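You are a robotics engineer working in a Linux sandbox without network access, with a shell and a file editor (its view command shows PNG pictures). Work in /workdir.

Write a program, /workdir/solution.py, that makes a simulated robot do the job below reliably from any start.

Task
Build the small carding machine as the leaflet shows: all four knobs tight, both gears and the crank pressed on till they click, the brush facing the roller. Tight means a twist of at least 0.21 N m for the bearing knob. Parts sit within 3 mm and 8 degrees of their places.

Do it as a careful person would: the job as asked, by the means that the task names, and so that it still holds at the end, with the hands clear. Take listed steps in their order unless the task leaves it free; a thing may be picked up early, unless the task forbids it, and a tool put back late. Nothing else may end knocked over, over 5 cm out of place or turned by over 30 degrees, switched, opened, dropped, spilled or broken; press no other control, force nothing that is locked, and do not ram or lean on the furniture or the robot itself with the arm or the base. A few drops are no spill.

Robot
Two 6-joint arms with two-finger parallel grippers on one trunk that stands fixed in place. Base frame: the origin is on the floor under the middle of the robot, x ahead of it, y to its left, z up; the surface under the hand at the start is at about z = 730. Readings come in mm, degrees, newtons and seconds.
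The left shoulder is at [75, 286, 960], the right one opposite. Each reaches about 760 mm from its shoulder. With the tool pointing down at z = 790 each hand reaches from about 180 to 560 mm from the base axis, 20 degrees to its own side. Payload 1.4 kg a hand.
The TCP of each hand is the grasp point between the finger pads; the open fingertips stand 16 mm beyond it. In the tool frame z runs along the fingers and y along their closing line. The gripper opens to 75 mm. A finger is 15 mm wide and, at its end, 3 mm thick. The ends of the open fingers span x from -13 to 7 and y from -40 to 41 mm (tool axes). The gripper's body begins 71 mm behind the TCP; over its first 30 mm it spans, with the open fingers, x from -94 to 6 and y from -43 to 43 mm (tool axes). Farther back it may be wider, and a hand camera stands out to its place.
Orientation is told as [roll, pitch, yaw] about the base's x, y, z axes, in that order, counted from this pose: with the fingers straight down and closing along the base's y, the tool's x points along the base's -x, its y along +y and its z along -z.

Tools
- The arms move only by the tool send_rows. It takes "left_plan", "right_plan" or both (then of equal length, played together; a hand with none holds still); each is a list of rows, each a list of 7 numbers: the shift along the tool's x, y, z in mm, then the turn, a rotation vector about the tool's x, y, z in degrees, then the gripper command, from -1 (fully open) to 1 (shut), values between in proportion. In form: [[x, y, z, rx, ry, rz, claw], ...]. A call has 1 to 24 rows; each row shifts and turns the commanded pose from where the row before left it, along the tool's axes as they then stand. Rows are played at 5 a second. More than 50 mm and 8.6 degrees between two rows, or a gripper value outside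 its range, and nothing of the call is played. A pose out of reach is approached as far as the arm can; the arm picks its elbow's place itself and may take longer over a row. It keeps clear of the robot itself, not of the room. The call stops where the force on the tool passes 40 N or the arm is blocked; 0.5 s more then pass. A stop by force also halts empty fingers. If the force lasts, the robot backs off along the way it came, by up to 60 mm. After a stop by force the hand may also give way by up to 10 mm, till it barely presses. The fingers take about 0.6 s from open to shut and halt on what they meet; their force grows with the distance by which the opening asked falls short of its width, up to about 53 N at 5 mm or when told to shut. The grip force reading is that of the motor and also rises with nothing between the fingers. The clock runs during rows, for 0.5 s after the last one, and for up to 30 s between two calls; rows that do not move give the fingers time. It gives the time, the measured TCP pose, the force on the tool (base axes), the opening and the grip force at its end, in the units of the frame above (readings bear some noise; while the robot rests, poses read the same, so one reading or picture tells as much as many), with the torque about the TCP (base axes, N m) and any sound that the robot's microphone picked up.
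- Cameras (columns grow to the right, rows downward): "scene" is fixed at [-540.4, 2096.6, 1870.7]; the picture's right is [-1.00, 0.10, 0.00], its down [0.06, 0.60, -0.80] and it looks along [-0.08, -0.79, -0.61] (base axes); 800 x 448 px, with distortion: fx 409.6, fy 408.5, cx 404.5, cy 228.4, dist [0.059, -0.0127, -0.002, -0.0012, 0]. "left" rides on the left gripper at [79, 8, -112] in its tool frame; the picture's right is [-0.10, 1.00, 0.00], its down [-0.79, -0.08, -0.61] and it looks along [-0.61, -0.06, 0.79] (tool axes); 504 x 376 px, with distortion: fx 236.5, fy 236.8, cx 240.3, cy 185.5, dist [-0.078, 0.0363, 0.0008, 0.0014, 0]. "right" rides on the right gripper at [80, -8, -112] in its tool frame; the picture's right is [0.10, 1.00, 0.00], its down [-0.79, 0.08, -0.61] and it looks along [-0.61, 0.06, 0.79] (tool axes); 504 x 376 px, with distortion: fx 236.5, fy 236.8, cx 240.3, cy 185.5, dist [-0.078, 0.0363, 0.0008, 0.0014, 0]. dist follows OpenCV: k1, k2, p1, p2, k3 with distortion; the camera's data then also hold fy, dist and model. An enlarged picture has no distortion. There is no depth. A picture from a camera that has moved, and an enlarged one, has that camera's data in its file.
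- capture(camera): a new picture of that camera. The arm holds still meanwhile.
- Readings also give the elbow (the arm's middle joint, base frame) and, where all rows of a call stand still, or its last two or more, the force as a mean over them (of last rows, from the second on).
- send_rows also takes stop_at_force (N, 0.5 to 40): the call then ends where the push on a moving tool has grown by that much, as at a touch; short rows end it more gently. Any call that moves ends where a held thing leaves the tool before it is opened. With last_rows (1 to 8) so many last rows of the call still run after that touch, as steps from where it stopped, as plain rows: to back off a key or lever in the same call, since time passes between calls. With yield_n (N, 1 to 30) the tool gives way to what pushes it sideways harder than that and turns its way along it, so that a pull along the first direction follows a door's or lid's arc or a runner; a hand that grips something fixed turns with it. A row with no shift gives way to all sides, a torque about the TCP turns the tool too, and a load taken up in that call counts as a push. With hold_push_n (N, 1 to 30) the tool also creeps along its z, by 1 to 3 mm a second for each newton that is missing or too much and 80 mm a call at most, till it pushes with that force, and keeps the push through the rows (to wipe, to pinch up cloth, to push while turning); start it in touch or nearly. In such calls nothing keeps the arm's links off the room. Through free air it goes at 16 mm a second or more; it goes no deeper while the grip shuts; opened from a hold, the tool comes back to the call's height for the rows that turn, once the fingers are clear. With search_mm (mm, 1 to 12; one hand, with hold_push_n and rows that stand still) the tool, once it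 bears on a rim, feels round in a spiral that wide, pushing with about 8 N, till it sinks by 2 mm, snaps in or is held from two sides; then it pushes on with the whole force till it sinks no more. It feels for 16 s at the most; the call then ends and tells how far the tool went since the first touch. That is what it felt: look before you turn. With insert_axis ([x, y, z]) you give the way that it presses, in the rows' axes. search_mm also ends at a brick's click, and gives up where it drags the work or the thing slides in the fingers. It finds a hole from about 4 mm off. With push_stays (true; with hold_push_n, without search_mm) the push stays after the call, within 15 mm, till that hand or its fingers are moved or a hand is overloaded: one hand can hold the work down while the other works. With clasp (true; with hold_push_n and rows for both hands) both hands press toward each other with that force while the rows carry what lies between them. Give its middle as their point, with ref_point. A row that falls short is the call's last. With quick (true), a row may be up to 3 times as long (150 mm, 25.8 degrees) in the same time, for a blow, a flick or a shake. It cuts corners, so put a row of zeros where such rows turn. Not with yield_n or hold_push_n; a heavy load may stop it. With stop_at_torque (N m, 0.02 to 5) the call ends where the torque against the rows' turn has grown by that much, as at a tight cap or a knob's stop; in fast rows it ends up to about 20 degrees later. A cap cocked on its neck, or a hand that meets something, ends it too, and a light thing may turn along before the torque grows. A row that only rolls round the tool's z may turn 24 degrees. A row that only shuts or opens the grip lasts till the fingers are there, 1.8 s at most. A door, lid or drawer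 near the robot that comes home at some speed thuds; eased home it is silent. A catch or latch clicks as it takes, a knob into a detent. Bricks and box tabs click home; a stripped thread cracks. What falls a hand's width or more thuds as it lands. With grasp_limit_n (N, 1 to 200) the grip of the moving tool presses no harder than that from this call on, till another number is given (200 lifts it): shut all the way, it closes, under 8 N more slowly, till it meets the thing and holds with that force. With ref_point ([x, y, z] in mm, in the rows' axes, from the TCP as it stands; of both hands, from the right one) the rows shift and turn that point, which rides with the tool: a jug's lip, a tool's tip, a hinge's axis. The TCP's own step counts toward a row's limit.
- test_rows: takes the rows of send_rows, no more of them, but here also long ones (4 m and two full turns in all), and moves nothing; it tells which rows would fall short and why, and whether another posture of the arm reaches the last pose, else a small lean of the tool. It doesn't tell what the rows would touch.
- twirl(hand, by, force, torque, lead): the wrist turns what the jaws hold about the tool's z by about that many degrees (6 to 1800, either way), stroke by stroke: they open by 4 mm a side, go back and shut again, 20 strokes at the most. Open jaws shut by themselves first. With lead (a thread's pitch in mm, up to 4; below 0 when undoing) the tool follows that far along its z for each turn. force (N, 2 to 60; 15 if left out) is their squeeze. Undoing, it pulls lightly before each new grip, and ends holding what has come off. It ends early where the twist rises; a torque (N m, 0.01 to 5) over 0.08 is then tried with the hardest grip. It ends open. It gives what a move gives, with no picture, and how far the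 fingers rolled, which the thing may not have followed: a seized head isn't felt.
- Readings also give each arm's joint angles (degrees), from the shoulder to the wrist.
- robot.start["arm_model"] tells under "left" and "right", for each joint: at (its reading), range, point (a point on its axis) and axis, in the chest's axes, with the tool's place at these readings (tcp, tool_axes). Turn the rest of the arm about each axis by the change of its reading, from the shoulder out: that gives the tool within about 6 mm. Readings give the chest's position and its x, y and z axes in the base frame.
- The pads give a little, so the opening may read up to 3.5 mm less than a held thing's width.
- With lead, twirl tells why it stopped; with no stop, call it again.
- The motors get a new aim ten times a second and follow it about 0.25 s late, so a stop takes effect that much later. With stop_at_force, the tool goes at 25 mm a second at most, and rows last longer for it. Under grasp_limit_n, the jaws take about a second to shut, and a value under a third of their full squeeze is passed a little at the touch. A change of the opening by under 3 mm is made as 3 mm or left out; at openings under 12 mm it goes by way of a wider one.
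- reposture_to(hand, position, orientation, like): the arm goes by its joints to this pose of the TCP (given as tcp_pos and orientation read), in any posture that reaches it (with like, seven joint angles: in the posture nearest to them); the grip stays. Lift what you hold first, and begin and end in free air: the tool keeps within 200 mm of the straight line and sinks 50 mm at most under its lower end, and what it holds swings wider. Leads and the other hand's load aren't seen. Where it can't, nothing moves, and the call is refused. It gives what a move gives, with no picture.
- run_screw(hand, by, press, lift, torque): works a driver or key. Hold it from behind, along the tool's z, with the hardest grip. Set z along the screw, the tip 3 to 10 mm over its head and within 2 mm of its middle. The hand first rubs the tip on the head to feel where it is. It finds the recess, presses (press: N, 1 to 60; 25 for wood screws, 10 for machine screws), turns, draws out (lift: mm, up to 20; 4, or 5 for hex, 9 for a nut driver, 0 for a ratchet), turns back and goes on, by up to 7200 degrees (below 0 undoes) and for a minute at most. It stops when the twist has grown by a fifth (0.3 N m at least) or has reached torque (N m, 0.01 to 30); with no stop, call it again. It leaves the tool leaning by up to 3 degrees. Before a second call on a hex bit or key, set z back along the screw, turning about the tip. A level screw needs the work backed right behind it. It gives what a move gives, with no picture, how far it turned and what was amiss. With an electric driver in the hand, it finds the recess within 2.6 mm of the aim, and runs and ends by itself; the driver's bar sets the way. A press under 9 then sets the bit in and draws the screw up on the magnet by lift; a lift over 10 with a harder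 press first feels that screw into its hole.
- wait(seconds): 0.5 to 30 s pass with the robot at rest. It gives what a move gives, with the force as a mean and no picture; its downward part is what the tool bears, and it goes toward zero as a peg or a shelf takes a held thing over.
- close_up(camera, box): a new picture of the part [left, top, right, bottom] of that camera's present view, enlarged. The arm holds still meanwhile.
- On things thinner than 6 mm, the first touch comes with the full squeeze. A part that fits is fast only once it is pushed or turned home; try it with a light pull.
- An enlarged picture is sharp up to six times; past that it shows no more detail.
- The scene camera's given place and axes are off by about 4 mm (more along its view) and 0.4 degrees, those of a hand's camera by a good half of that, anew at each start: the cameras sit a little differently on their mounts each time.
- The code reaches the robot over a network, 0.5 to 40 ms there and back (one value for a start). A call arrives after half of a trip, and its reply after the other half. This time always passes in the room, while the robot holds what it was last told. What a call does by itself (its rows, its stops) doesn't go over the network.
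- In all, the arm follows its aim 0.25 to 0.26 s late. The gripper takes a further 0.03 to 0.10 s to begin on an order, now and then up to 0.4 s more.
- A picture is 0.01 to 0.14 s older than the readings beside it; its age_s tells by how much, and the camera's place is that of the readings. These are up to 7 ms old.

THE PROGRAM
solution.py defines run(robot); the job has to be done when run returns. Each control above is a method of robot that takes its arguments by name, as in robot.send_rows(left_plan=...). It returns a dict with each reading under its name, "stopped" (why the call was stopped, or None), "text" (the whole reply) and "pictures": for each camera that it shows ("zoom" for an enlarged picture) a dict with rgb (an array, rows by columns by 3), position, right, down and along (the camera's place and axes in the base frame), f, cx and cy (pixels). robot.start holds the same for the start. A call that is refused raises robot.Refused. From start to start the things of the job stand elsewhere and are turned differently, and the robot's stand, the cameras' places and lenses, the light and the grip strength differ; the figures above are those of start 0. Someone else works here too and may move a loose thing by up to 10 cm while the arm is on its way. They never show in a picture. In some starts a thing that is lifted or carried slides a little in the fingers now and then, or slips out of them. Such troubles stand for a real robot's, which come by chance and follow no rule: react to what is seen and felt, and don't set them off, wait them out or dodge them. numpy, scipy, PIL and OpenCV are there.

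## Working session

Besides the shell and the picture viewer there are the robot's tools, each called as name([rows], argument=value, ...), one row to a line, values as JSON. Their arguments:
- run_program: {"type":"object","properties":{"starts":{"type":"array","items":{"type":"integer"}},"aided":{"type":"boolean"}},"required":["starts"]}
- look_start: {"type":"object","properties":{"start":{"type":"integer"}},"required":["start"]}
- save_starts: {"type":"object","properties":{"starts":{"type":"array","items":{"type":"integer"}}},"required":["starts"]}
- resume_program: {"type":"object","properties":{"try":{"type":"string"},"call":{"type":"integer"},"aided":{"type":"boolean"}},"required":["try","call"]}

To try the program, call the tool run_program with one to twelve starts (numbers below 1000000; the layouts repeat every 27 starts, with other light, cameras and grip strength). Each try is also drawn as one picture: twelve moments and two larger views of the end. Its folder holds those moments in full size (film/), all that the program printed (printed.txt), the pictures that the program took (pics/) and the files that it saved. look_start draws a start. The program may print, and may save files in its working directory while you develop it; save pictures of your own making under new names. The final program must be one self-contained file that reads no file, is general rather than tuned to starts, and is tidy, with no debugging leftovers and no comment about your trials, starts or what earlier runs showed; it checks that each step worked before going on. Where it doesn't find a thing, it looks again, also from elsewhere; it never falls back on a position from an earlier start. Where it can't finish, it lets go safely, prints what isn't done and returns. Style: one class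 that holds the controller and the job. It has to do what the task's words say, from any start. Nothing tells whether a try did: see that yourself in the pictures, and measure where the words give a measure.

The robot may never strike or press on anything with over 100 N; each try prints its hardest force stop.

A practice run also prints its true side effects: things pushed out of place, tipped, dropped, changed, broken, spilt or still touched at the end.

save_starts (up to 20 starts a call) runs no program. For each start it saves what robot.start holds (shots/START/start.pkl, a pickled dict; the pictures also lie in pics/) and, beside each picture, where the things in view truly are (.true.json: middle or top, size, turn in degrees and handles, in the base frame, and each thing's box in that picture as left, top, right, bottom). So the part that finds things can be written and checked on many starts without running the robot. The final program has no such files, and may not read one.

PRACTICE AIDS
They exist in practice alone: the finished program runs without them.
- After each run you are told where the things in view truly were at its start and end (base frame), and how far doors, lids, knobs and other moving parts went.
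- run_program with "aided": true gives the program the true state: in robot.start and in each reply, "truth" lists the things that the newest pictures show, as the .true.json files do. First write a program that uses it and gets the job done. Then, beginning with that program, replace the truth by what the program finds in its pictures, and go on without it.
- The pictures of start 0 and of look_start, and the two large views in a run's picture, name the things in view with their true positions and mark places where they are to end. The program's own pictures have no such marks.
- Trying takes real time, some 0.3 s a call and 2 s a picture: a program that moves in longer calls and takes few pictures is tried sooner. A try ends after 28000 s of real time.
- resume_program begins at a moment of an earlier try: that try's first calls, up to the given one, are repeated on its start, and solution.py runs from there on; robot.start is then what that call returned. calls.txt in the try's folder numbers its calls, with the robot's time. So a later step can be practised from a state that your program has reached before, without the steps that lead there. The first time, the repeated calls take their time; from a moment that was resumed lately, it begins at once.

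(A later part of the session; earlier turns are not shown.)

run_program(starts=[56,74,72,77,79,80,54,57,59,60,66,70])

```text
start 56: the program ran to its end; ended at 2487 s after 1600 calls; force stops 0; side effects: none; picture: runs/059_start56/film.png
truly, at the start (base frame, mm): feed chute middle [499.0, 89.0, 749.0], turned 73.0 degrees; bearing block middle [545.0, 328.0, 747.0], turned 0.0 degrees; bearing cap middle [633.0, -417.0, 746.0], turned 1.0 degrees; brass washer middle [410.0, -120.0, 749.0], turned -90.0 degrees; brass washer middle [410.0, -170.0, 749.0], turned -90.0 degrees; bearing block middle [458.0, 424.0, 739.0], turned -3.0 degrees; bearing cap middle [476.0, -495.0, 739.0], turned -4.0 degrees; brass washer middle [410.0, -220.0, 749.0], turned -90.0 degrees; brass washer middle [410.0, -270.0, 749.0], turned -90.0 degrees; large carding roller middle [617.0, 228.0, 798.0], turned -90.0 degrees; small carding roller middle [624.0, -292.0, 768.0], turned -90.0 degrees; packer brush middle [441.0, -130.0, 768.0], turned -137.0 degrees; batt pick middle [485.0, -25.0, 793.0], turned -90.0 degrees; bearing knob middle [419.0, 225.0, 755.0], turned 32.0 degrees; bearing knob middle [367.0, 150.0, 746.0], turned -74.0 degrees; bearing knob middle [386.0, 38.0, 755.0], turned 87.0 degrees
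truly, at the end (base frame, mm): feed chute middle [601.0, 87.0, 797.0], turned 93.0 degrees; bearing block middle [648.0, -32.0, 813.0], turned -87.0 degrees; bearing cap middle [567.0, -36.0, 828.0], turned 93.0 degrees; brass washer middle [573.0, -144.0, 837.0], turned -108.0 degrees; brass washer middle [654.0, -140.0, 837.0], turned -115.0 degrees; bearing block middle [567.0, -36.0, 813.0], turned -87.0 degrees; bearing cap middle [648.0, -32.0, 828.0], turned 93.0 degrees; brass washer middle [642.0, 75.0, 837.0], turned -127.0 degrees; brass washer middle [562.0, 71.0, 837.0], turned -99.0 degrees; large carding roller middle [598.0, -75.0, 821.0], turned -87.0 degrees; small carding roller middle [600.0, 6.0, 821.0], turned 93.0 degrees; packer brush middle [614.0, -153.0, 813.0], turned -86.0 degrees; batt pick middle [640.0, 139.0, 815.0], turned -56.0 degrees; bearing knob middle [574.0, -145.0, 855.0], turned -31.0 degrees; bearing knob middle [562.0, 71.0, 855.0], turned -133.0 degrees; bearing knob middle [654.0, -140.0, 855.0], turned 14.0 degrees
The carding machine is built.

start 74: the program ran to its end; ended at 2761 s after 1743 calls; force stops 0; side effects: none; picture: runs/059_start74/film.png
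truly, at the start (base frame, mm): feed chute middle [485.0, 125.0, 749.0], turned -90.0 degrees; bearing block middle [545.0, 378.0, 747.0], turned 0.0 degrees; bearing cap middle [545.0, -338.0, 746.0], turned 0.0 degrees; brass washer middle [410.0, -70.0, 749.0], turned -90.0 degrees; brass washer middle [410.0, -120.0, 749.0], turned -90.0 degrees; bearing block middle [614.0, 458.0, 747.0], turned 13.0 degrees; bearing cap middle [622.0, -439.0, 739.0], turned 180.0 degrees; brass washer middle [410.0, -170.0, 749.0], turned -90.0 degrees; brass washer middle [410.0, -220.0, 749.0], turned -90.0 degrees; large carding roller middle [617.0, 278.0, 798.0], turned -90.0 degrees; small carding roller middle [624.0, -242.0, 768.0], turned -90.0 degrees; packer brush middle [526.0, -132.0, 766.0], turned -84.0 degrees; batt pick middle [485.0, 25.0, 793.0], turned -90.0 degrees; bearing knob middle [366.0, 168.0, 746.0], turned 103.0 degrees; bearing knob middle [547.0, 80.0, 755.0], turned 72.0 degrees; bearing knob middle [412.0, 249.0, 755.0], turned 38.0 degrees
truly, at the end (base frame, mm): feed chute middle [533.0, 120.0, 797.0], turned -68.0 degrees; bearing block middle [540.0, -8.0, 813.0], turned -68.0 degrees; bearing cap middle [615.0, 21.0, 828.0], turned 112.0 degrees; brass washer middle [576.0, 122.0, 837.0], turned -109.0 degrees; brass washer middle [500.0, 93.0, 837.0], turned -83.0 degrees; bearing block middle [615.0, 22.0, 813.0], turned -68.0 degrees; bearing cap middle [540.0, -8.0, 828.0], turned -68.0 degrees; brass washer middle [580.0, -108.0, 837.0], turned -107.0 degrees; large carding roller middle [579.0, -36.0, 821.0], turned -69.0 degrees; small carding roller middle [557.0, 41.0, 821.0], turned 112.0 degrees; packer brush middle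 [431.0, -277.0, 766.0], turned -95.0 degrees; batt pick middle [485.0, 25.0, 793.0], turned -90.0 degrees; bearing knob middle [500.0, 92.0, 855.0], turned 22.0 degrees; bearing knob middle [655.0, -79.0, 855.0], turned 29.0 degrees; bearing knob middle [581.0, -109.0, 855.0], turned -27.0 degrees; bearing knob middle [575.0, 122.0, 855.0], turned -113.0 degrees
large gear: the left hand is held back
large gear: the left hand is held back
large gear: the left hand is held back
large gear: the left hand is held back
large gear: the left hand is held back
large gear: the left hand is held back
Stopped: the large gear could not be fitted.
Not done: large gear, small gear, crank, pick, brush

start 72: the program ran to its end; ended at 1040 s after 741 calls; force stops 0; side effects: none; picture: runs/059_start72/film.png
truly, at the start (base frame, mm): feed chute middle [527.0, 253.0, 749.0], turned 17.0 degrees; bearing block middle [595.0, 478.0, 747.0], turned 0.0 degrees; bearing cap middle [595.0, -238.0, 746.0], turned 0.0 degrees; brass washer middle [460.0, 30.0, 749.0], turned -90.0 degrees; brass washer middle [460.0, -20.0, 749.0], turned -90.0 degrees; bearing block middle [547.0, 535.0, 747.0], turned 179.0 degrees; bearing cap middle [551.0, -333.0, 744.0], turned 12.0 degrees; brass washer middle [460.0, -70.0, 749.0], turned -90.0 degrees; brass washer middle [460.0, -120.0, 749.0], turned -90.0 degrees; large carding roller middle [667.0, 377.0, 798.0], turned -90.0 degrees; small carding roller middle [674.0, -143.0, 768.0], turned -90.0 degrees; packer brush middle [486.0, 77.0, 758.0], turned -31.0 degrees; batt pick middle [535.0, 125.0, 793.0], turned -90.0 degrees; bearing knob middle [562.0, 45.0, 752.0], turned 61.0 degrees; bearing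 knob middle [448.0, 372.0, 755.0], turned -30.0 degrees; bearing knob middle [413.0, 218.0, 746.0], turned 19.0 degrees
truly, at the end (base frame, mm): feed chute middle [511.0, 619.0, 740.0], turned -2.0 degrees; bearing block middle [595.0, 478.0, 747.0], turned 0.0 degrees; bearing cap middle [595.0, -238.0, 746.0], turned 0.0 degrees; brass washer middle [460.0, 30.0, 749.0], turned -90.0 degrees; brass washer middle [460.0, -20.0, 749.0], turned -90.0 degrees; bearing block middle [547.0, 535.0, 747.0], turned 179.0 degrees; bearing cap middle [552.0, -333.0, 744.0], turned 12.0 degrees; brass washer middle [460.0, -70.0, 749.0], turned -90.0 degrees; brass washer middle [460.0, -120.0, 749.0], turned -90.0 degrees; large carding roller middle [667.0, 377.0, 798.0], turned -90.0 degrees; small carding roller middle [674.0, -143.0, 768.0], turned -90.0 degrees; packer brush middle [487.0, 77.0, 758.0], turned -26.0 degrees; batt pick middle [535.0, 125.0, 793.0], turned -90.0 degrees; bearing knob middle [563.0, 45.0, 752.0], turned 61.0 degrees; bearing knob middle [448.0, 372.0, 755.0], turned -30.0 degrees; bearing knob middle [413.0, 218.0, 746.0], turned 19.0 degrees
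feed chute: the place of the feed chute is out of reach
feed chute: the place of the feed chute is out of reach
feed chute: the place of the feed chute is out of reach
feed chute: the place of the feed chute is out of reach
feed chute: the place of the feed chute is out of reach
feed chute: the place of the feed chute is out of reach
Stopped: the feed chute could not be fitted.
Not done: feed chute, far block, near block, large roller, small roller, far cap, near cap, far left washer, near left washer, far right washer, near right washer, far left knob, far right knob, near left knob, near right knob, large gear, small gear, crank, pick, brush

start 77: the program ran to its end; ended at 1901 s after 1249 calls; force stops 0; side effects: none; picture: runs/059_start77/film.png
truly, at the start (base frame, mm): feed chute middle [335.0, 75.0, 749.0], turned -90.0 degrees; bearing block middle [395.0, 328.0, 747.0], turned 0.0 degrees; bearing cap middle [395.0, -388.0, 746.0], turned 0.0 degrees; brass washer middle [260.0, -120.0, 749.0], turned -90.0 degrees; brass washer middle [260.0, -170.0, 749.0], turned -90.0 degrees; bearing block middle [434.0, 420.0, 746.0], turned -159.0 degrees; bearing cap middle [335.0, -447.0, 746.0], turned 170.0 degrees; brass washer middle [260.0, -220.0, 749.0], turned -90.0 degrees; brass washer middle [260.0, -270.0, 749.0], turned -90.0 degrees; large carding roller middle [467.0, 228.0, 798.0], turned -90.0 degrees; small carding roller middle [474.0, -292.0, 768.0], turned -90.0 degrees; packer brush middle [358.0, -193.0, 767.0], turned -20.0 degrees; batt pick middle [335.0, -25.0, 793.0], turned -90.0 degrees; bearing knob middle [209.0, 202.0, 746.0], turned -53.0 degrees; bearing knob middle [270.0, 220.0, 755.0],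 turned -74.0 degrees; bearing knob middle [383.0, -229.0, 755.0], turned 157.0 degrees
truly, at the end (base frame, mm): feed chute middle [485.0, 79.0, 797.0], turned -90.0 degrees; bearing block middle [445.0, -44.0, 813.0], turned -90.0 degrees; bearing cap middle [444.0, -44.0, 828.0], turned 90.0 degrees; brass washer middle [525.0, 63.0, 837.0], turned -90.0 degrees; brass washer middle [444.0, 64.0, 837.0], turned -92.0 degrees; bearing block middle [525.0, -45.0, 813.0], turned 90.0 degrees; bearing cap middle [525.0, -45.0, 828.0], turned 90.0 degrees; brass washer middle [524.0, -152.0, 837.0], turned 120.0 degrees; brass washer middle [445.0, -152.0, 837.0], turned 123.0 degrees; large carding roller middle [472.0, -85.0, 821.0], turned -91.0 degrees; small carding roller middle [479.0, -4.0, 821.0], turned -90.0 degrees; packer brush middle [484.0, -163.0, 813.0], turned -91.0 degrees; batt pick middle [527.0, 128.0, 815.0], turned -59.0 degrees; bearing knob middle [444.0, -152.0, 855.0], turned 174.0 degrees; bearing knob middle [445.0, 64.0, 855.0], turned 77.0 degrees; bearing knob middle [524.0, -152.0, 855.0], turned 74.0 degrees
The carding machine is built.

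start 79: the program ran to its end; ended at 2011 s after 1359 calls; force stops 0; side effects: none; picture: runs/059_start79/film.png
truly, at the start (base frame, mm): feed chute middle [252.0, 55.0, 749.0], turned 13.0 degrees; bearing block middle [395.0, 428.0, 747.0], turned 0.0 degrees; bearing cap middle [395.0, -288.0, 746.0], turned 0.0 degrees; brass washer middle [260.0, -20.0, 749.0], turned -90.0 degrees; brass washer middle [260.0, -70.0, 749.0], turned -90.0 degrees; bearing block middle [315.0, 505.0, 747.0], turned 177.0 degrees; bearing cap middle [395.0, -336.0, 746.0], turned 0.0 degrees; brass washer middle [260.0, -120.0, 749.0], turned -90.0 degrees; brass washer middle [260.0, -170.0, 749.0], turned -90.0 degrees; large carding roller middle [467.0, 327.0, 798.0], turned -90.0 degrees; small carding roller middle [474.0, -193.0, 768.0], turned -90.0 degrees; packer brush middle [335.0, -43.0, 777.0], turned -90.0 degrees; batt pick middle [335.0, 75.0, 793.0], turned -90.0 degrees; bearing knob middle [386.0, 126.0, 755.0], turned -133.0 degrees; bearing knob middle [212.0, 338.0, 746.0], turned 88.0 degrees; bearing knob middle [398.0, -103.0, 755.0], turned 107.0 degrees
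truly, at the end (base frame, mm): feed chute middle [485.0, 177.0, 797.0], turned -90.0 degrees; bearing block middle [445.0, 55.0, 813.0], turned -90.0 degrees; bearing cap middle [445.0, 55.0, 828.0], turned 90.0 degrees; brass washer middle [526.0, 163.0, 837.0], turned -105.0 degrees; brass washer middle [446.0, 163.0, 837.0], turned 117.0 degrees; bearing block middle [525.0, 55.0, 813.0], turned -90.0 degrees; bearing cap middle [525.0, 55.0, 828.0], turned 90.0 degrees; brass washer middle [525.0, -52.0, 837.0], turned -121.0 degrees; brass washer middle [446.0, -53.0, 837.0], turned -79.0 degrees; large carding roller middle [473.0, 15.0, 821.0], turned -90.0 degrees; small carding roller middle [479.0, 95.0, 821.0], turned -90.0 degrees; packer brush middle [485.0, -63.0, 813.0], turned -89.0 degrees; batt pick middle [527.0, 227.0, 815.0], turned -90.0 degrees; bearing knob middle [525.0, 163.0, 855.0], turned -151.0 degrees; bearing knob middle [445.0, 163.0, 855.0], turned 87.0 degrees; bearing knob middle [525.0, -53.0, 855.0], turned 82.0 degrees
brush: the brush is not seen in the fingers
brush: the brush is not seen to sit right
The carding machine is built.

start 80: the program ran to its end; ended at 2100 s after 1375 calls; force stops 0; side effects: none; picture: runs/059_start80/film.png
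truly, at the start (base frame, mm): feed chute middle [355.0, 208.0, 749.0], turned -10.0 degrees; bearing block middle [478.0, 479.0, 747.0], turned 1.0 degrees; bearing cap middle [315.0, -324.0, 746.0], turned 86.0 degrees; brass washer middle [260.0, 30.0, 749.0], turned -90.0 degrees; brass washer middle [260.0, -20.0, 749.0], turned -90.0 degrees; bearing block middle [393.0, 578.0, 738.0], turned -3.0 degrees; bearing cap middle [479.0, -323.0, 745.0], turned -168.0 degrees; brass washer middle [260.0, -70.0, 749.0], turned -90.0 degrees; brass washer middle [260.0, -120.0, 749.0], turned -90.0 degrees; large carding roller middle [467.0, 378.0, 798.0], turned -90.0 degrees; small carding roller middle [474.0, -142.0, 768.0], turned -90.0 degrees; packer brush middle [388.0, 85.0, 766.0], turned 20.0 degrees; batt pick middle [335.0, 125.0, 793.0], turned -90.0 degrees; bearing knob middle [227.0, 102.0, 755.0], turned 97.0 degrees; bearing knob middle [399.0, 28.0, 755.0], turned -43.0 degrees; bearing knob middle [216.0, 173.0, 746.0], turned 31.0 degrees
truly, at the end (base frame, mm): feed chute middle [486.0, 228.0, 797.0], turned 90.0 degrees; bearing block middle [526.0, 106.0, 813.0], turned -90.0 degrees; bearing cap middle [525.0, 106.0, 828.0], turned 90.0 degrees; brass washer middle [447.0, 213.0, 837.0], turned -34.0 degrees; brass washer middle [526.0, 214.0, 837.0], turned -69.0 degrees; bearing block middle [446.0, 105.0, 813.0], turned -90.0 degrees; bearing cap middle [446.0, 105.0, 828.0], turned -90.0 degrees; brass washer middle [446.0, -3.0, 837.0], turned -89.0 degrees; brass washer middle [526.0, -3.0, 837.0], turned -91.0 degrees; large carding roller middle [473.0, 65.0, 821.0], turned -90.0 degrees; small carding roller middle [480.0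, 146.0, 821.0], turned -90.0 degrees; packer brush middle [485.0, -14.0, 813.0], turned -89.0 degrees; batt pick middle [528.0, 277.0, 815.0], turned -59.0 degrees; bearing knob middle [445.0, -3.0, 855.0], turned 3.0 degrees; bearing knob middle [525.0, -3.0, 855.0], turned -79.0 degrees; bearing knob middle [446.0, 213.0, 855.0], turned 143.0 degrees
near right knob: the right camera has no place to look from
The carding machine is built.

start 54: the program ran to its end; ended at 2746 s after 1847 calls; force stops 0; side effects: none; picture: runs/059_start54/film.png
truly, at the start (base frame, mm): feed chute middle [385.0, 249.0, 749.0], turned -92.0 degrees; bearing block middle [606.0, 329.0, 747.0], turned -8.0 degrees; bearing cap middle [502.0, -372.0, 746.0], turned 3.0 degrees; brass washer middle [410.0, -120.0, 749.0], turned -90.0 degrees; brass washer middle [410.0, -170.0, 749.0], turned -90.0 degrees; bearing block middle [620.0, 430.0, 739.0], turned 0.0 degrees; bearing cap middle [505.0, -477.0, 744.0], turned 173.0 degrees; brass washer middle [410.0, -220.0, 749.0], turned -90.0 degrees; brass washer middle [410.0, -270.0, 749.0], turned -90.0 degrees; large carding roller middle [617.0, 227.0, 798.0], turned -90.0 degrees; small carding roller middle [624.0, -293.0, 768.0], turned -90.0 degrees; packer brush middle [459.0, 21.0, 766.0], turned 46.0 degrees; batt pick middle [485.0, -25.0, 793.0], turned -90.0 degrees; bearing knob middle [512.0, 207.0, 755.0], turned -162.0 degrees; bearing knob middle [360.0, 92.0, 746.0], turned 125.0 degrees; bearing knob middle [364.0, -141.0, 746.0], turned 175.0 degrees
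truly, at the end (base frame, mm): feed chute middle [600.0, 91.0, 797.0], turned -86.0 degrees; bearing block middle [648.0, -28.0, 813.0], turned -86.0 degrees; bearing cap middle [567.0, -33.0, 828.0], turned 94.0 degrees; brass washer middle [640.0, 80.0, 837.0], turned -128.0 degrees; bearing block middle [567.0, -34.0, 813.0], turned -86.0 degrees; bearing cap middle [647.0, -28.0, 828.0], turned -86.0 degrees; brass washer middle [655.0, -136.0, 837.0], turned -4.0 degrees; brass washer middle [576.0, -141.0, 837.0], turned -66.0 degrees; large carding roller middle [598.0, -72.0, 821.0], turned -86.0 degrees; small carding roller middle [599.0, 9.0, 821.0], turned 94.0 degrees; packer brush middle [616.0, -149.0, 813.0], turned -86.0 degrees; batt pick middle [638.0, 144.0, 815.0], turned -39.0 degrees; bearing knob middle [575.0, -141.0, 855.0], turned 175.0 degrees; bearing knob middle [655.0, -136.0, 855.0], turned 72.0 degrees; bearing knob middle [640.0, 79.0, 855.0], turned -169.0 degrees; bearing knob middle [560.0, 74.0, 855.0], turned -55.0 degrees
near right knob: the right hand is held back
near right knob: the right hand is held back
The carding machine is built.

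start 57: the program ran to its end; ended at 1898 s after 1243 calls; force stops 0; side effects: none; picture: runs/059_start57/film.png
truly, at the start (base frame, mm): feed chute middle [335.0, 125.0, 749.0], turned -90.0 degrees; bearing block middle [516.0, 392.0, 747.0], turned 7.0 degrees; bearing cap middle [395.0, -338.0, 746.0], turned 0.0 degrees; brass washer middle [260.0, -70.0, 749.0], turned -90.0 degrees; brass washer middle [260.0, -120.0, 749.0], turned -90.0 degrees; bearing block middle [371.0, 486.0, 738.0], turned 0.0 degrees; bearing cap middle [405.0, -428.0, 744.0], turned -170.0 degrees; brass washer middle [260.0, -170.0, 749.0], turned -90.0 degrees; brass washer middle [260.0, -220.0, 749.0], turned -90.0 degrees; large carding roller middle [467.0, 278.0, 798.0], turned -90.0 degrees; small carding roller middle [474.0, -242.0, 768.0], turned -90.0 degrees; packer brush middle [362.0, -33.0, 758.0], turned 78.0 degrees; batt pick middle [335.0, 25.0, 793.0], turned -90.0 degrees; bearing knob middle [260.0, 276.0, 755.0], turned -180.0 degrees; bearing knob middle [396.0, 53.0, 755.0], turned 8.0 degrees; bearing knob middle [227.0, 107.0, 755.0], turned -114.0 degrees
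truly, at the end (base frame, mm): feed chute middle [486.0, 127.0, 797.0], turned -90.0 degrees; bearing block middle [526.0, 5.0, 813.0], turned -90.0 degrees; bearing cap middle [445.0, 5.0, 828.0], turned 90.0 degrees; brass washer middle [526.0, 113.0, 837.0], turned -91.0 degrees; brass washer middle [446.0, 113.0, 837.0], turned -89.0 degrees; bearing block middle [445.0, 5.0, 813.0], turned -90.0 degrees; bearing cap middle [526.0, 5.0, 828.0], turned -90.0 degrees; brass washer middle [526.0, -103.0, 837.0], turned -111.0 degrees; brass washer middle [446.0, -103.0, 837.0], turned -50.0 degrees; large carding roller middle [474.0, -36.0, 821.0], turned -90.0 degrees; small carding roller middle [480.0, 46.0, 821.0], turned -90.0 degrees; packer brush middle [486.0, -113.0, 813.0], turned -90.0 degrees; batt pick middle [527.0, 178.0, 815.0], turned -58.0 degrees; bearing knob middle [446.0, 113.0, 855.0], turned -153.0 degrees; bearing knob middle [446.0, -103.0, 855.0], turned -20.0 degrees; bearing knob middle [526.0, 113.0, 855.0], turned 51.0 degrees
feed chute: the chute is not where it was
The carding machine is built.

start 59: the program ran to its end; ended at 2355 s after 1530 calls; force stops 0; side effects: none; picture: runs/059_start59/film.png
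truly, at the start (base frame, mm): feed chute middle [435.0, 175.0, 749.0], turned -90.0 degrees; bearing block middle [345.0, 410.0, 747.0], turned 93.0 degrees; bearing cap middle [495.0, -288.0, 746.0], turned 0.0 degrees; brass washer middle [360.0, -20.0, 749.0], turned -90.0 degrees; brass washer middle [360.0, -70.0, 749.0], turned -90.0 degrees; bearing block middle [462.0, 509.0, 747.0], turned -125.0 degrees; bearing cap middle [559.0, -323.0, 746.0], turned 179.0 degrees; brass washer middle [360.0, -120.0, 749.0], turned -90.0 degrees; brass washer middle [360.0, -170.0, 749.0], turned -90.0 degrees; large carding roller middle [567.0, 328.0, 798.0], turned -90.0 degrees; small carding roller middle [574.0, -192.0, 768.0], turned -90.0 degrees; packer brush middle [491.0, 40.0, 758.0], turned 6.0 degrees; batt pick middle [435.0, 75.0, 793.0], turned -90.0 degrees; bearing knob middle [362.0, 203.0, 755.0], turned -139.0 degrees; bearing knob middle [496.0, -98.0, 755.0], turned 155.0 degrees; bearing knob middle [354.0, 90.0, 755.0], turned 150.0 degrees
truly, at the end (base frame, mm): feed chute middle [557.0, 190.0, 797.0], turned -90.0 degrees; bearing block middle [597.0, 68.0, 813.0], turned -90.0 degrees; bearing cap middle [598.0, 68.0, 828.0], turned 91.0 degrees; brass washer middle [517.0, 175.0, 837.0], turned 131.0 degrees; brass washer middle [597.0, 176.0, 837.0], turned -105.0 degrees; bearing block middle [517.0, 68.0, 813.0], turned 90.0 degrees; bearing cap middle [517.0, 68.0, 828.0], turned -90.0 degrees; brass washer middle [599.0, -40.0, 837.0], turned -9.0 degrees; brass washer middle [518.0, -39.0, 837.0], turned 30.0 degrees; large carding roller middle [545.0, 27.0, 821.0], turned -90.0 degrees; small carding roller middle [551.0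, 109.0, 821.0], turned 90.0 degrees; packer brush middle [559.0, -50.0, 813.0], turned -90.0 degrees; batt pick middle [598.0, 240.0, 815.0], turned -60.0 degrees; bearing knob middle [517.0, 176.0, 855.0], turned 135.0 degrees; bearing knob middle [598.0, -39.0, 855.0], turned 121.0 degrees; bearing knob middle [597.0, 177.0, 855.0], turned 174.0 degrees
The carding machine is built.

start 60: the program ran to its end; ended at 2194 s after 1412 calls; force stops 0; side effects: none; picture: runs/059_start60/film.png
truly, at the start (base frame, mm): feed chute middle [385.0, 225.0, 749.0], turned -90.0 degrees; bearing block middle [445.0, 478.0, 747.0], turned 0.0 degrees; bearing cap middle [569.0, -237.0, 746.0], turned 175.0 degrees; brass washer middle [310.0, 30.0, 749.0], turned -90.0 degrees; brass washer middle [310.0, -20.0, 749.0], turned -90.0 degrees; bearing block middle [386.0, 553.0, 747.0], turned 7.0 degrees; bearing cap middle [379.0, -315.0, 746.0], turned -100.0 degrees; brass washer middle [310.0, -70.0, 749.0], turned -90.0 degrees; brass washer middle [310.0, -120.0, 749.0], turned -90.0 degrees; large carding roller middle [517.0, 378.0, 798.0], turned -90.0 degrees; small carding roller middle [524.0, -142.0, 768.0], turned -90.0 degrees; packer brush middle [434.0, 24.0, 763.0], turned 48.0 degrees; batt pick middle [385.0, 125.0, 793.0], turned -90.0 degrees; bearing knob middle [328.0, 167.0, 755.0], turned -178.0 degrees; bearing knob middle [289.0, 429.0, 755.0], turned 4.0 degrees; bearing knob middle [335.0, 356.0, 755.0], turned 46.0 degrees
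truly, at the end (base frame, mm): feed chute middle [505.0, 229.0, 797.0], turned -83.0 degrees; bearing block middle [559.0, 111.0, 813.0], turned -83.0 degrees; bearing cap middle [479.0, 103.0, 828.0], turned -83.0 degrees; brass washer middle [546.0, 218.0, 837.0], turned 112.0 degrees; brass washer middle [467.0, 209.0, 837.0], turned 137.0 degrees; bearing block middle [479.0, 103.0, 813.0], turned -84.0 degrees; bearing cap middle [559.0, 111.0, 828.0], turned -83.0 degrees; brass washer middle [571.0, 5.0, 837.0], turned -84.0 degrees; brass washer middle [492.0, -5.0, 837.0], turned -102.0 degrees; large carding roller middle [511.0, 65.0, 821.0], turned -84.0 degrees; small carding roller middle [509.0, 147.0, 821.0], turned -84.0 degrees; packer brush middle [532.0, -11.0, 813.0], turned -84.0 degrees; batt pick middle [541.0, 283.0, 815.0], turned -68.0 degrees; bearing knob middle [546.0, 219.0, 855.0], turned 112.0 degrees; bearing knob middle [467.0, 210.0, 855.0], turned -119.0 degrees; bearing knob middle [491.0, -5.0, 855.0], turned 7.0 degrees
near right knob: the right arm would be stretched too far
near right knob: the right arm would be stretched too far
near right knob: the right hand is held back
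near right knob: the right hand is held back
The carding machine is built.

start 66: the program ran to its end; ended at 1738 s after 1100 calls; force stops 16, the hardest at 40 N; side effects: none; picture: runs/059_start66/film.png
truly, at the start (base frame, mm): feed chute middle [303.0, 212.0, 749.0], turned -44.0 degrees; bearing block middle [445.0, 478.0, 747.0], turned 0.0 degrees; bearing cap middle [445.0, -238.0, 746.0], turned 0.0 degrees; brass washer middle [310.0, 30.0, 749.0], turned -90.0 degrees; brass washer middle [310.0, -20.0, 749.0], turned -90.0 degrees; bearing block middle [445.0, 526.0, 747.0], turned 0.0 degrees; bearing cap middle [489.0, -337.0, 744.0], turned -28.0 degrees; brass washer middle [310.0, -70.0, 749.0], turned -90.0 degrees; brass washer middle [310.0, -120.0, 749.0], turned -90.0 degrees; large carding roller middle [517.0, 377.0, 798.0], turned -90.0 degrees; small carding roller middle [524.0, -143.0, 768.0], turned -90.0 degrees; packer brush middle [389.0, 66.0, 763.0], turned 140.0 degrees; batt pick middle [385.0, 125.0, 793.0], turned -90.0 degrees; bearing knob middle [280.0, 427.0, 755.0], turned -65.0 degrees; bearing knob middle [333.0, 440.0, 755.0], turned 15.0 degrees; bearing knob middle [449.0, 277.0, 755.0], turned -39.0 degrees
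truly, at the end (base frame, mm): feed chute middle [509.0, 228.0, 797.0], turned 98.0 degrees; bearing block middle [487.0, 101.0, 813.0], turned -82.0 degrees; bearing cap middle [486.0, 101.0, 828.0], turned 98.0 degrees; brass washer middle [550.0, 219.0, 837.0], turned -82.0 degrees; brass washer middle [471.0, 207.0, 837.0], turned -41.0 degrees; bearing block middle [566.0, 112.0, 813.0], turned -82.0 degrees; bearing cap middle [566.0, 112.0, 828.0], turned 98.0 degrees; brass washer middle [581.0, 6.0, 837.0], turned -102.0 degrees; brass washer middle [503.0, -6.0, 837.0], turned 78.0 degrees; large carding roller middle [520.0, 65.0, 821.0], turned -82.0 degrees; small carding roller middle [515.0, 146.0, 821.0], turned 98.0 degrees; packer brush middle [388.0, 64.0, 763.0], turned 131.0 degrees; batt pick middle [385.0, 125.0, 793.0], turned -90.0 degrees; bearing knob middle [471.0, 208.0, 855.0], turned 50.0 degrees; bearing knob middle [581.0, 5.0, 855.0], turned -20.0 degrees; bearing knob middle [550.0, 219.0, 855.0], turned -121.0 degrees
feed chute: stopped in row 1 (right hand): the arm was blocked
small roller: stopped in row 2 (right hand): the arm was blocked
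small roller: stopped in row 16 (right hand): the arm was blocked
far cap: stopped in row 1 (right hand): the arm was blocked
far right knob: the far right knob is not seen on its stud
far right knob: the right hand is held back
far right knob: the far right knob is not seen on its stud
near right knob: the right arm would be stretched too far
near right knob: stopped in row 1 (right hand): the force on the tool passed its limit at 40 N (the readings are from after the stop)
near right knob: stopped in row 2 (right hand): the force on the tool passed its limit at 40 N (the readings are from after the stop)
near right knob: stopped in row 16 (right hand): the force on the tool passed its limit at 40 N (the readings are from after the stop)
near right knob: the right hand is held back
near right knob: the near right knob is not seen on its stud
Stopped: the near right knob could not be fitted.
Not done: near right knob, large gear, small gear, crank, pick, brush

start 70: the program ran to its end; ended at 2115 s after 1337 calls; force stops 0; side effects: none; picture: runs/059_start70/film.png
truly, at the start (base frame, mm): feed chute middle [335.0, 75.0, 749.0], turned -90.0 degrees; bearing block middle [395.0, 328.0, 747.0], turned 0.0 degrees; bearing cap middle [395.0, -388.0, 746.0], turned 0.0 degrees; brass washer middle [260.0, -120.0, 749.0], turned -90.0 degrees; brass washer middle [260.0, -170.0, 749.0], turned -90.0 degrees; bearing block middle [371.0, 424.0, 744.0], turned -171.0 degrees; bearing cap middle [395.0, -436.0, 746.0], turned 0.0 degrees; brass washer middle [260.0, -220.0, 749.0], turned -90.0 degrees; brass washer middle [260.0, -270.0, 749.0], turned -90.0 degrees; large carding roller middle [467.0, 227.0, 798.0], turned -90.0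 degrees; small carding roller middle [474.0, -293.0, 768.0], turned -90.0 degrees; packer brush middle [386.0, -120.0, 758.0], turned 70.0 degrees; batt pick middle [335.0, -25.0, 793.0], turned -90.0 degrees; bearing knob middle [410.0, -70.0, 752.0], turned -17.0 degrees; bearing knob middle [247.0, 274.0, 755.0], turned -115.0 degrees; bearing knob middle [214.0, 180.0, 746.0], turned -106.0 degrees
truly, at the end (base frame, mm): feed chute middle [486.0, 77.0, 797.0], turned -90.0 degrees; bearing block middle [526.0, -46.0, 813.0], turned -90.0 degrees; bearing cap middle [525.0, -46.0, 828.0], turned 90.0 degrees; brass washer middle [445.0, 63.0, 837.0], turned 147.0 degrees; brass washer middle [526.0, 62.0, 837.0], turned -90.0 degrees; bearing block middle [445.0, -45.0, 813.0], turned 90.0 degrees; bearing cap middle [445.0, -45.0, 828.0], turned 90.0 degrees; brass washer middle [446.0, -153.0, 837.0], turned 150.0 degrees; brass washer middle [525.0, -152.0, 837.0], turned -89.0 degrees; large carding roller middle [473.0, -86.0, 821.0], turned -91.0 degrees; small carding roller middle [480.0, -4.0, 821.0], turned -91.0 degrees; packer brush middle [485.0, -164.0, 813.0], turned -90.0 degrees; batt pick middle [527.0, 127.0, 815.0], turned -61.0 degrees; bearing knob middle [445.0, -153.0, 855.0], turned 140.0 degrees; bearing knob middle [525.0, 63.0, 855.0], turned -74.0 degrees; bearing knob middle [525.0, -153.0, 855.0], turned 99.0 degrees
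far block: the block is not where it was
far block: stopped in row 1 (left hand): the held thing left the tool
near right knob: there is no clear way for the left arm
near right knob: there is no clear way for the left arm
The carding machine is built.
```

```bash
cd /workdir; ls runs | tail -20; cat dev/lg.sh; wc -l dev/src/*.py; for s in 74 72 66; do echo == $s; grep -n "TROUBLE\|CHECKPOINT" runs/059_start$s/log.txt | cut -c1-170; done
```

```text
058_start63
058_start64
058_start68
058_start69
058_start71
058_start73
058_start74
058_start75
059_start54
059_start56
059_start57
059_start59
059_start60
059_start66
059_start70
059_start72
059_start74
059_start77
059_start79
059_start80
#!/bin/bash
d=$(ls -d /workdir/runs/$1*|tail -1); grep -v "settle\|fingers\|CHECKPOINT" $d/log.txt | sed -E 's/ cam (\[[^]]*\] ?)+//; s/  +\|/ |/g' | cut -c1-${2:-170}
   204 dev/src/a_geometry.py
   184 dev/src/b_shapes.py
   145 dev/src/c_kit.py
   107 dev/src/c_kit2.py
   182 dev/src/d_state.py
   302 dev/src/e_vision.py
   264 dev/src/f_finding.py
   380 dev/src/g_motion.py
   156 dev/src/h_planning.py
   329 dev/src/i_handling.py
    66 dev/src/i_screwing.py
    78 dev/src/i_tpress.py
    90 dev/src/i_udrag.py
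   142 dev/src/j_job.py
  2629 total
== 74
27:  20    27  CHECKPOINT feed chute
123: 142   230  CHECKPOINT far block
162: 194   294  CHECKPOINT near block
198: 243   351  CHECKPOINT large roller
232: 292   399  CHECKPOINT small roller
278: 354   471  CHECKPOINT far cap
341: 450   589  CHECKPOINT near cap
389: 518   673  CHECKPOINT far left washer
534: 698   942  CHECKPOINT near left washer
653: 849  1164  CHECKPOINT far right washer
772: 999  1378  CHECKPOINT near right washer
888:1144  1580  CHECKPOINT far left knob
969:1250  1808  CHECKPOINT far right knob
1054:1388  2060  CHECKPOINT near left knob
1127:1484  2260  CHECKPOINT near right knob
1205:1594  2489  CHECKPOINT large gear
1222:1619  2522   TROUBLE the left hand is held back
1223:1619  2522   CHECKPOINT t1
1230:1626  2536  CHECKPOINT large gear again
1236:1636  2556   TROUBLE the left hand is held back
1237:1636  2556   CHECKPOINT t2
1244:1643  2570  CHECKPOINT large gear again
1250:1653  2589   TROUBLE the left hand is held back
1251:1653  2589   CHECKPOINT t3
1267:1671  2629  CHECKPOINT large gear again
1284:1694  2663   TROUBLE the left hand is held back
1285:1694  2663   CHECKPOINT t4
1292:1701  2677  CHECKPOINT large gear again
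1298:1711  2697   TROUBLE the left hand is held back
1299:1711  2697   CHECKPOINT t5
1306:1718  2711  CHECKPOINT large gear again
1312:1728  2730   TROUBLE the left hand is held back
1313:1728  2730   CHECKPOINT t6
1314:1728  2730  TROUBLE the large gear could not be fitted
1315:1728  2730  CHECKPOINT t7
1327:1743  2761 CHECKPOINT last
== 72
27:  20    26  CHECKPOINT feed chute
146: 167   269  CHECKPOINT feed chute again
239: 283   434  CHECKPOINT feed chute again
332: 402   598  CHECKPOINT feed chute again
425: 520   762  CHECKPOINT feed chute again
518: 629   897  CHECKPOINT feed chute again
605: 739  1032  TROUBLE the feed chute could not be fitted
606: 739  1032  CHECKPOINT t1
609: 741  1040 CHECKPOINT last
== 66
27:  20    26  CHECKPOINT feed chute
61:  61   112   TROUBLE stopped in row 1 (right hand): the arm was blocked
62:  61   112   CHECKPOINT t1
70:  69   127  CHECKPOINT feed chute again
106: 109   172  CHECKPOINT far block
144: 151   219  CHECKPOINT near block
180: 195   270  CHECKPOINT large roller
214: 241   312  CHECKPOINT small roller
230: 260   346   TROUBLE stopped in row 2 (right hand): the arm was blocked
231: 260   346   CHECKPOINT t2
239: 265   355  CHECKPOINT small roller again
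244: 268   369   TROUBLE stopped in row 16 (right hand): the arm was blocked
245: 268   369   CHECKPOINT t3
253: 273   378  CHECKPOINT small roller again
288: 319   431  CHECKPOINT far cap
319: 355   481    TROUBLE stopped in row 1 (right hand): the arm was blocked
320: 355   481    CHECKPOINT t4
327: 362   499  CHECKPOINT far cap again
348: 386   531  CHECKPOINT near cap
397: 446   605  CHECKPOINT far left washer
432: 484   652  CHECKPOINT near left washer
467: 523   699  CHECKPOINT far right washer
502: 562   739  CHECKPOINT near right washer
535: 601   785  CHECKPOINT far left knob
607: 693   976  CHECKPOINT far right knob
651: 744  1049   TROUBLE the far right knob is not seen on its stud
652: 744  1049   CHECKPOINT t5
660: 750  1059  CHECKPOINT far right knob again
682: 766  1091   TROUBLE the right hand is held back
683: 766  1091   CHECKPOINT t6
692: 773  1101  CHECKPOINT far right knob again
712: 793  1134   TROUBLE the far right knob is not seen on its stud
713: 793  1134   CHECKPOINT t7
720: 799  1147  CHECKPOINT far right knob again
781: 892  1353  CHECKPOINT near left knob
848: 981  1534  CHECKPOINT near right knob
888:1027  1593   TROUBLE the right arm would be stretched too far
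889:1027  1593   CHECKPOINT t8
898:1033  1604  CHECKPOINT near right knob again
909:1040  1620   TROUBLE stopped in row 1 (right hand): the force on the tool passed its limit at 40 N (the readings are from after the stop)
910:1040  1620   CHECKPOINT t9
919:1051  1633  CHECKPOINT near right knob again
930:1059  1650   TROUBLE stopped in row 2 (right hand): the force on the tool passed its limit at 40 N (the readings are from after the stop)
931:1059  1650   CHECKPOINT t10
939:1066  1660  CHECKPOINT near right knob again
946:1069  1673   TROUBLE stopped in row 16 (right hand): the force on the tool passed its limit at 40 N (the readings are from after the stop)
947:1069  1673   CHECKPOINT t11
956:1075  1684  CHECKPOINT near right knob again
966:1083  1703   TROUBLE the right hand is held back
967:1083  1703   CHECKPOINT t12
975:1091  1714  CHECKPOINT near right knob again
984:1096  1728   TROUBLE the near right knob is not seen on its stud
985:1096  1728   CHECKPOINT t13
986:1096  1728  TROUBLE the near right knob could not be fitted
987:1096  1728  CHECKPOINT t14
991:1100  1738 CHECKPOINT last
```

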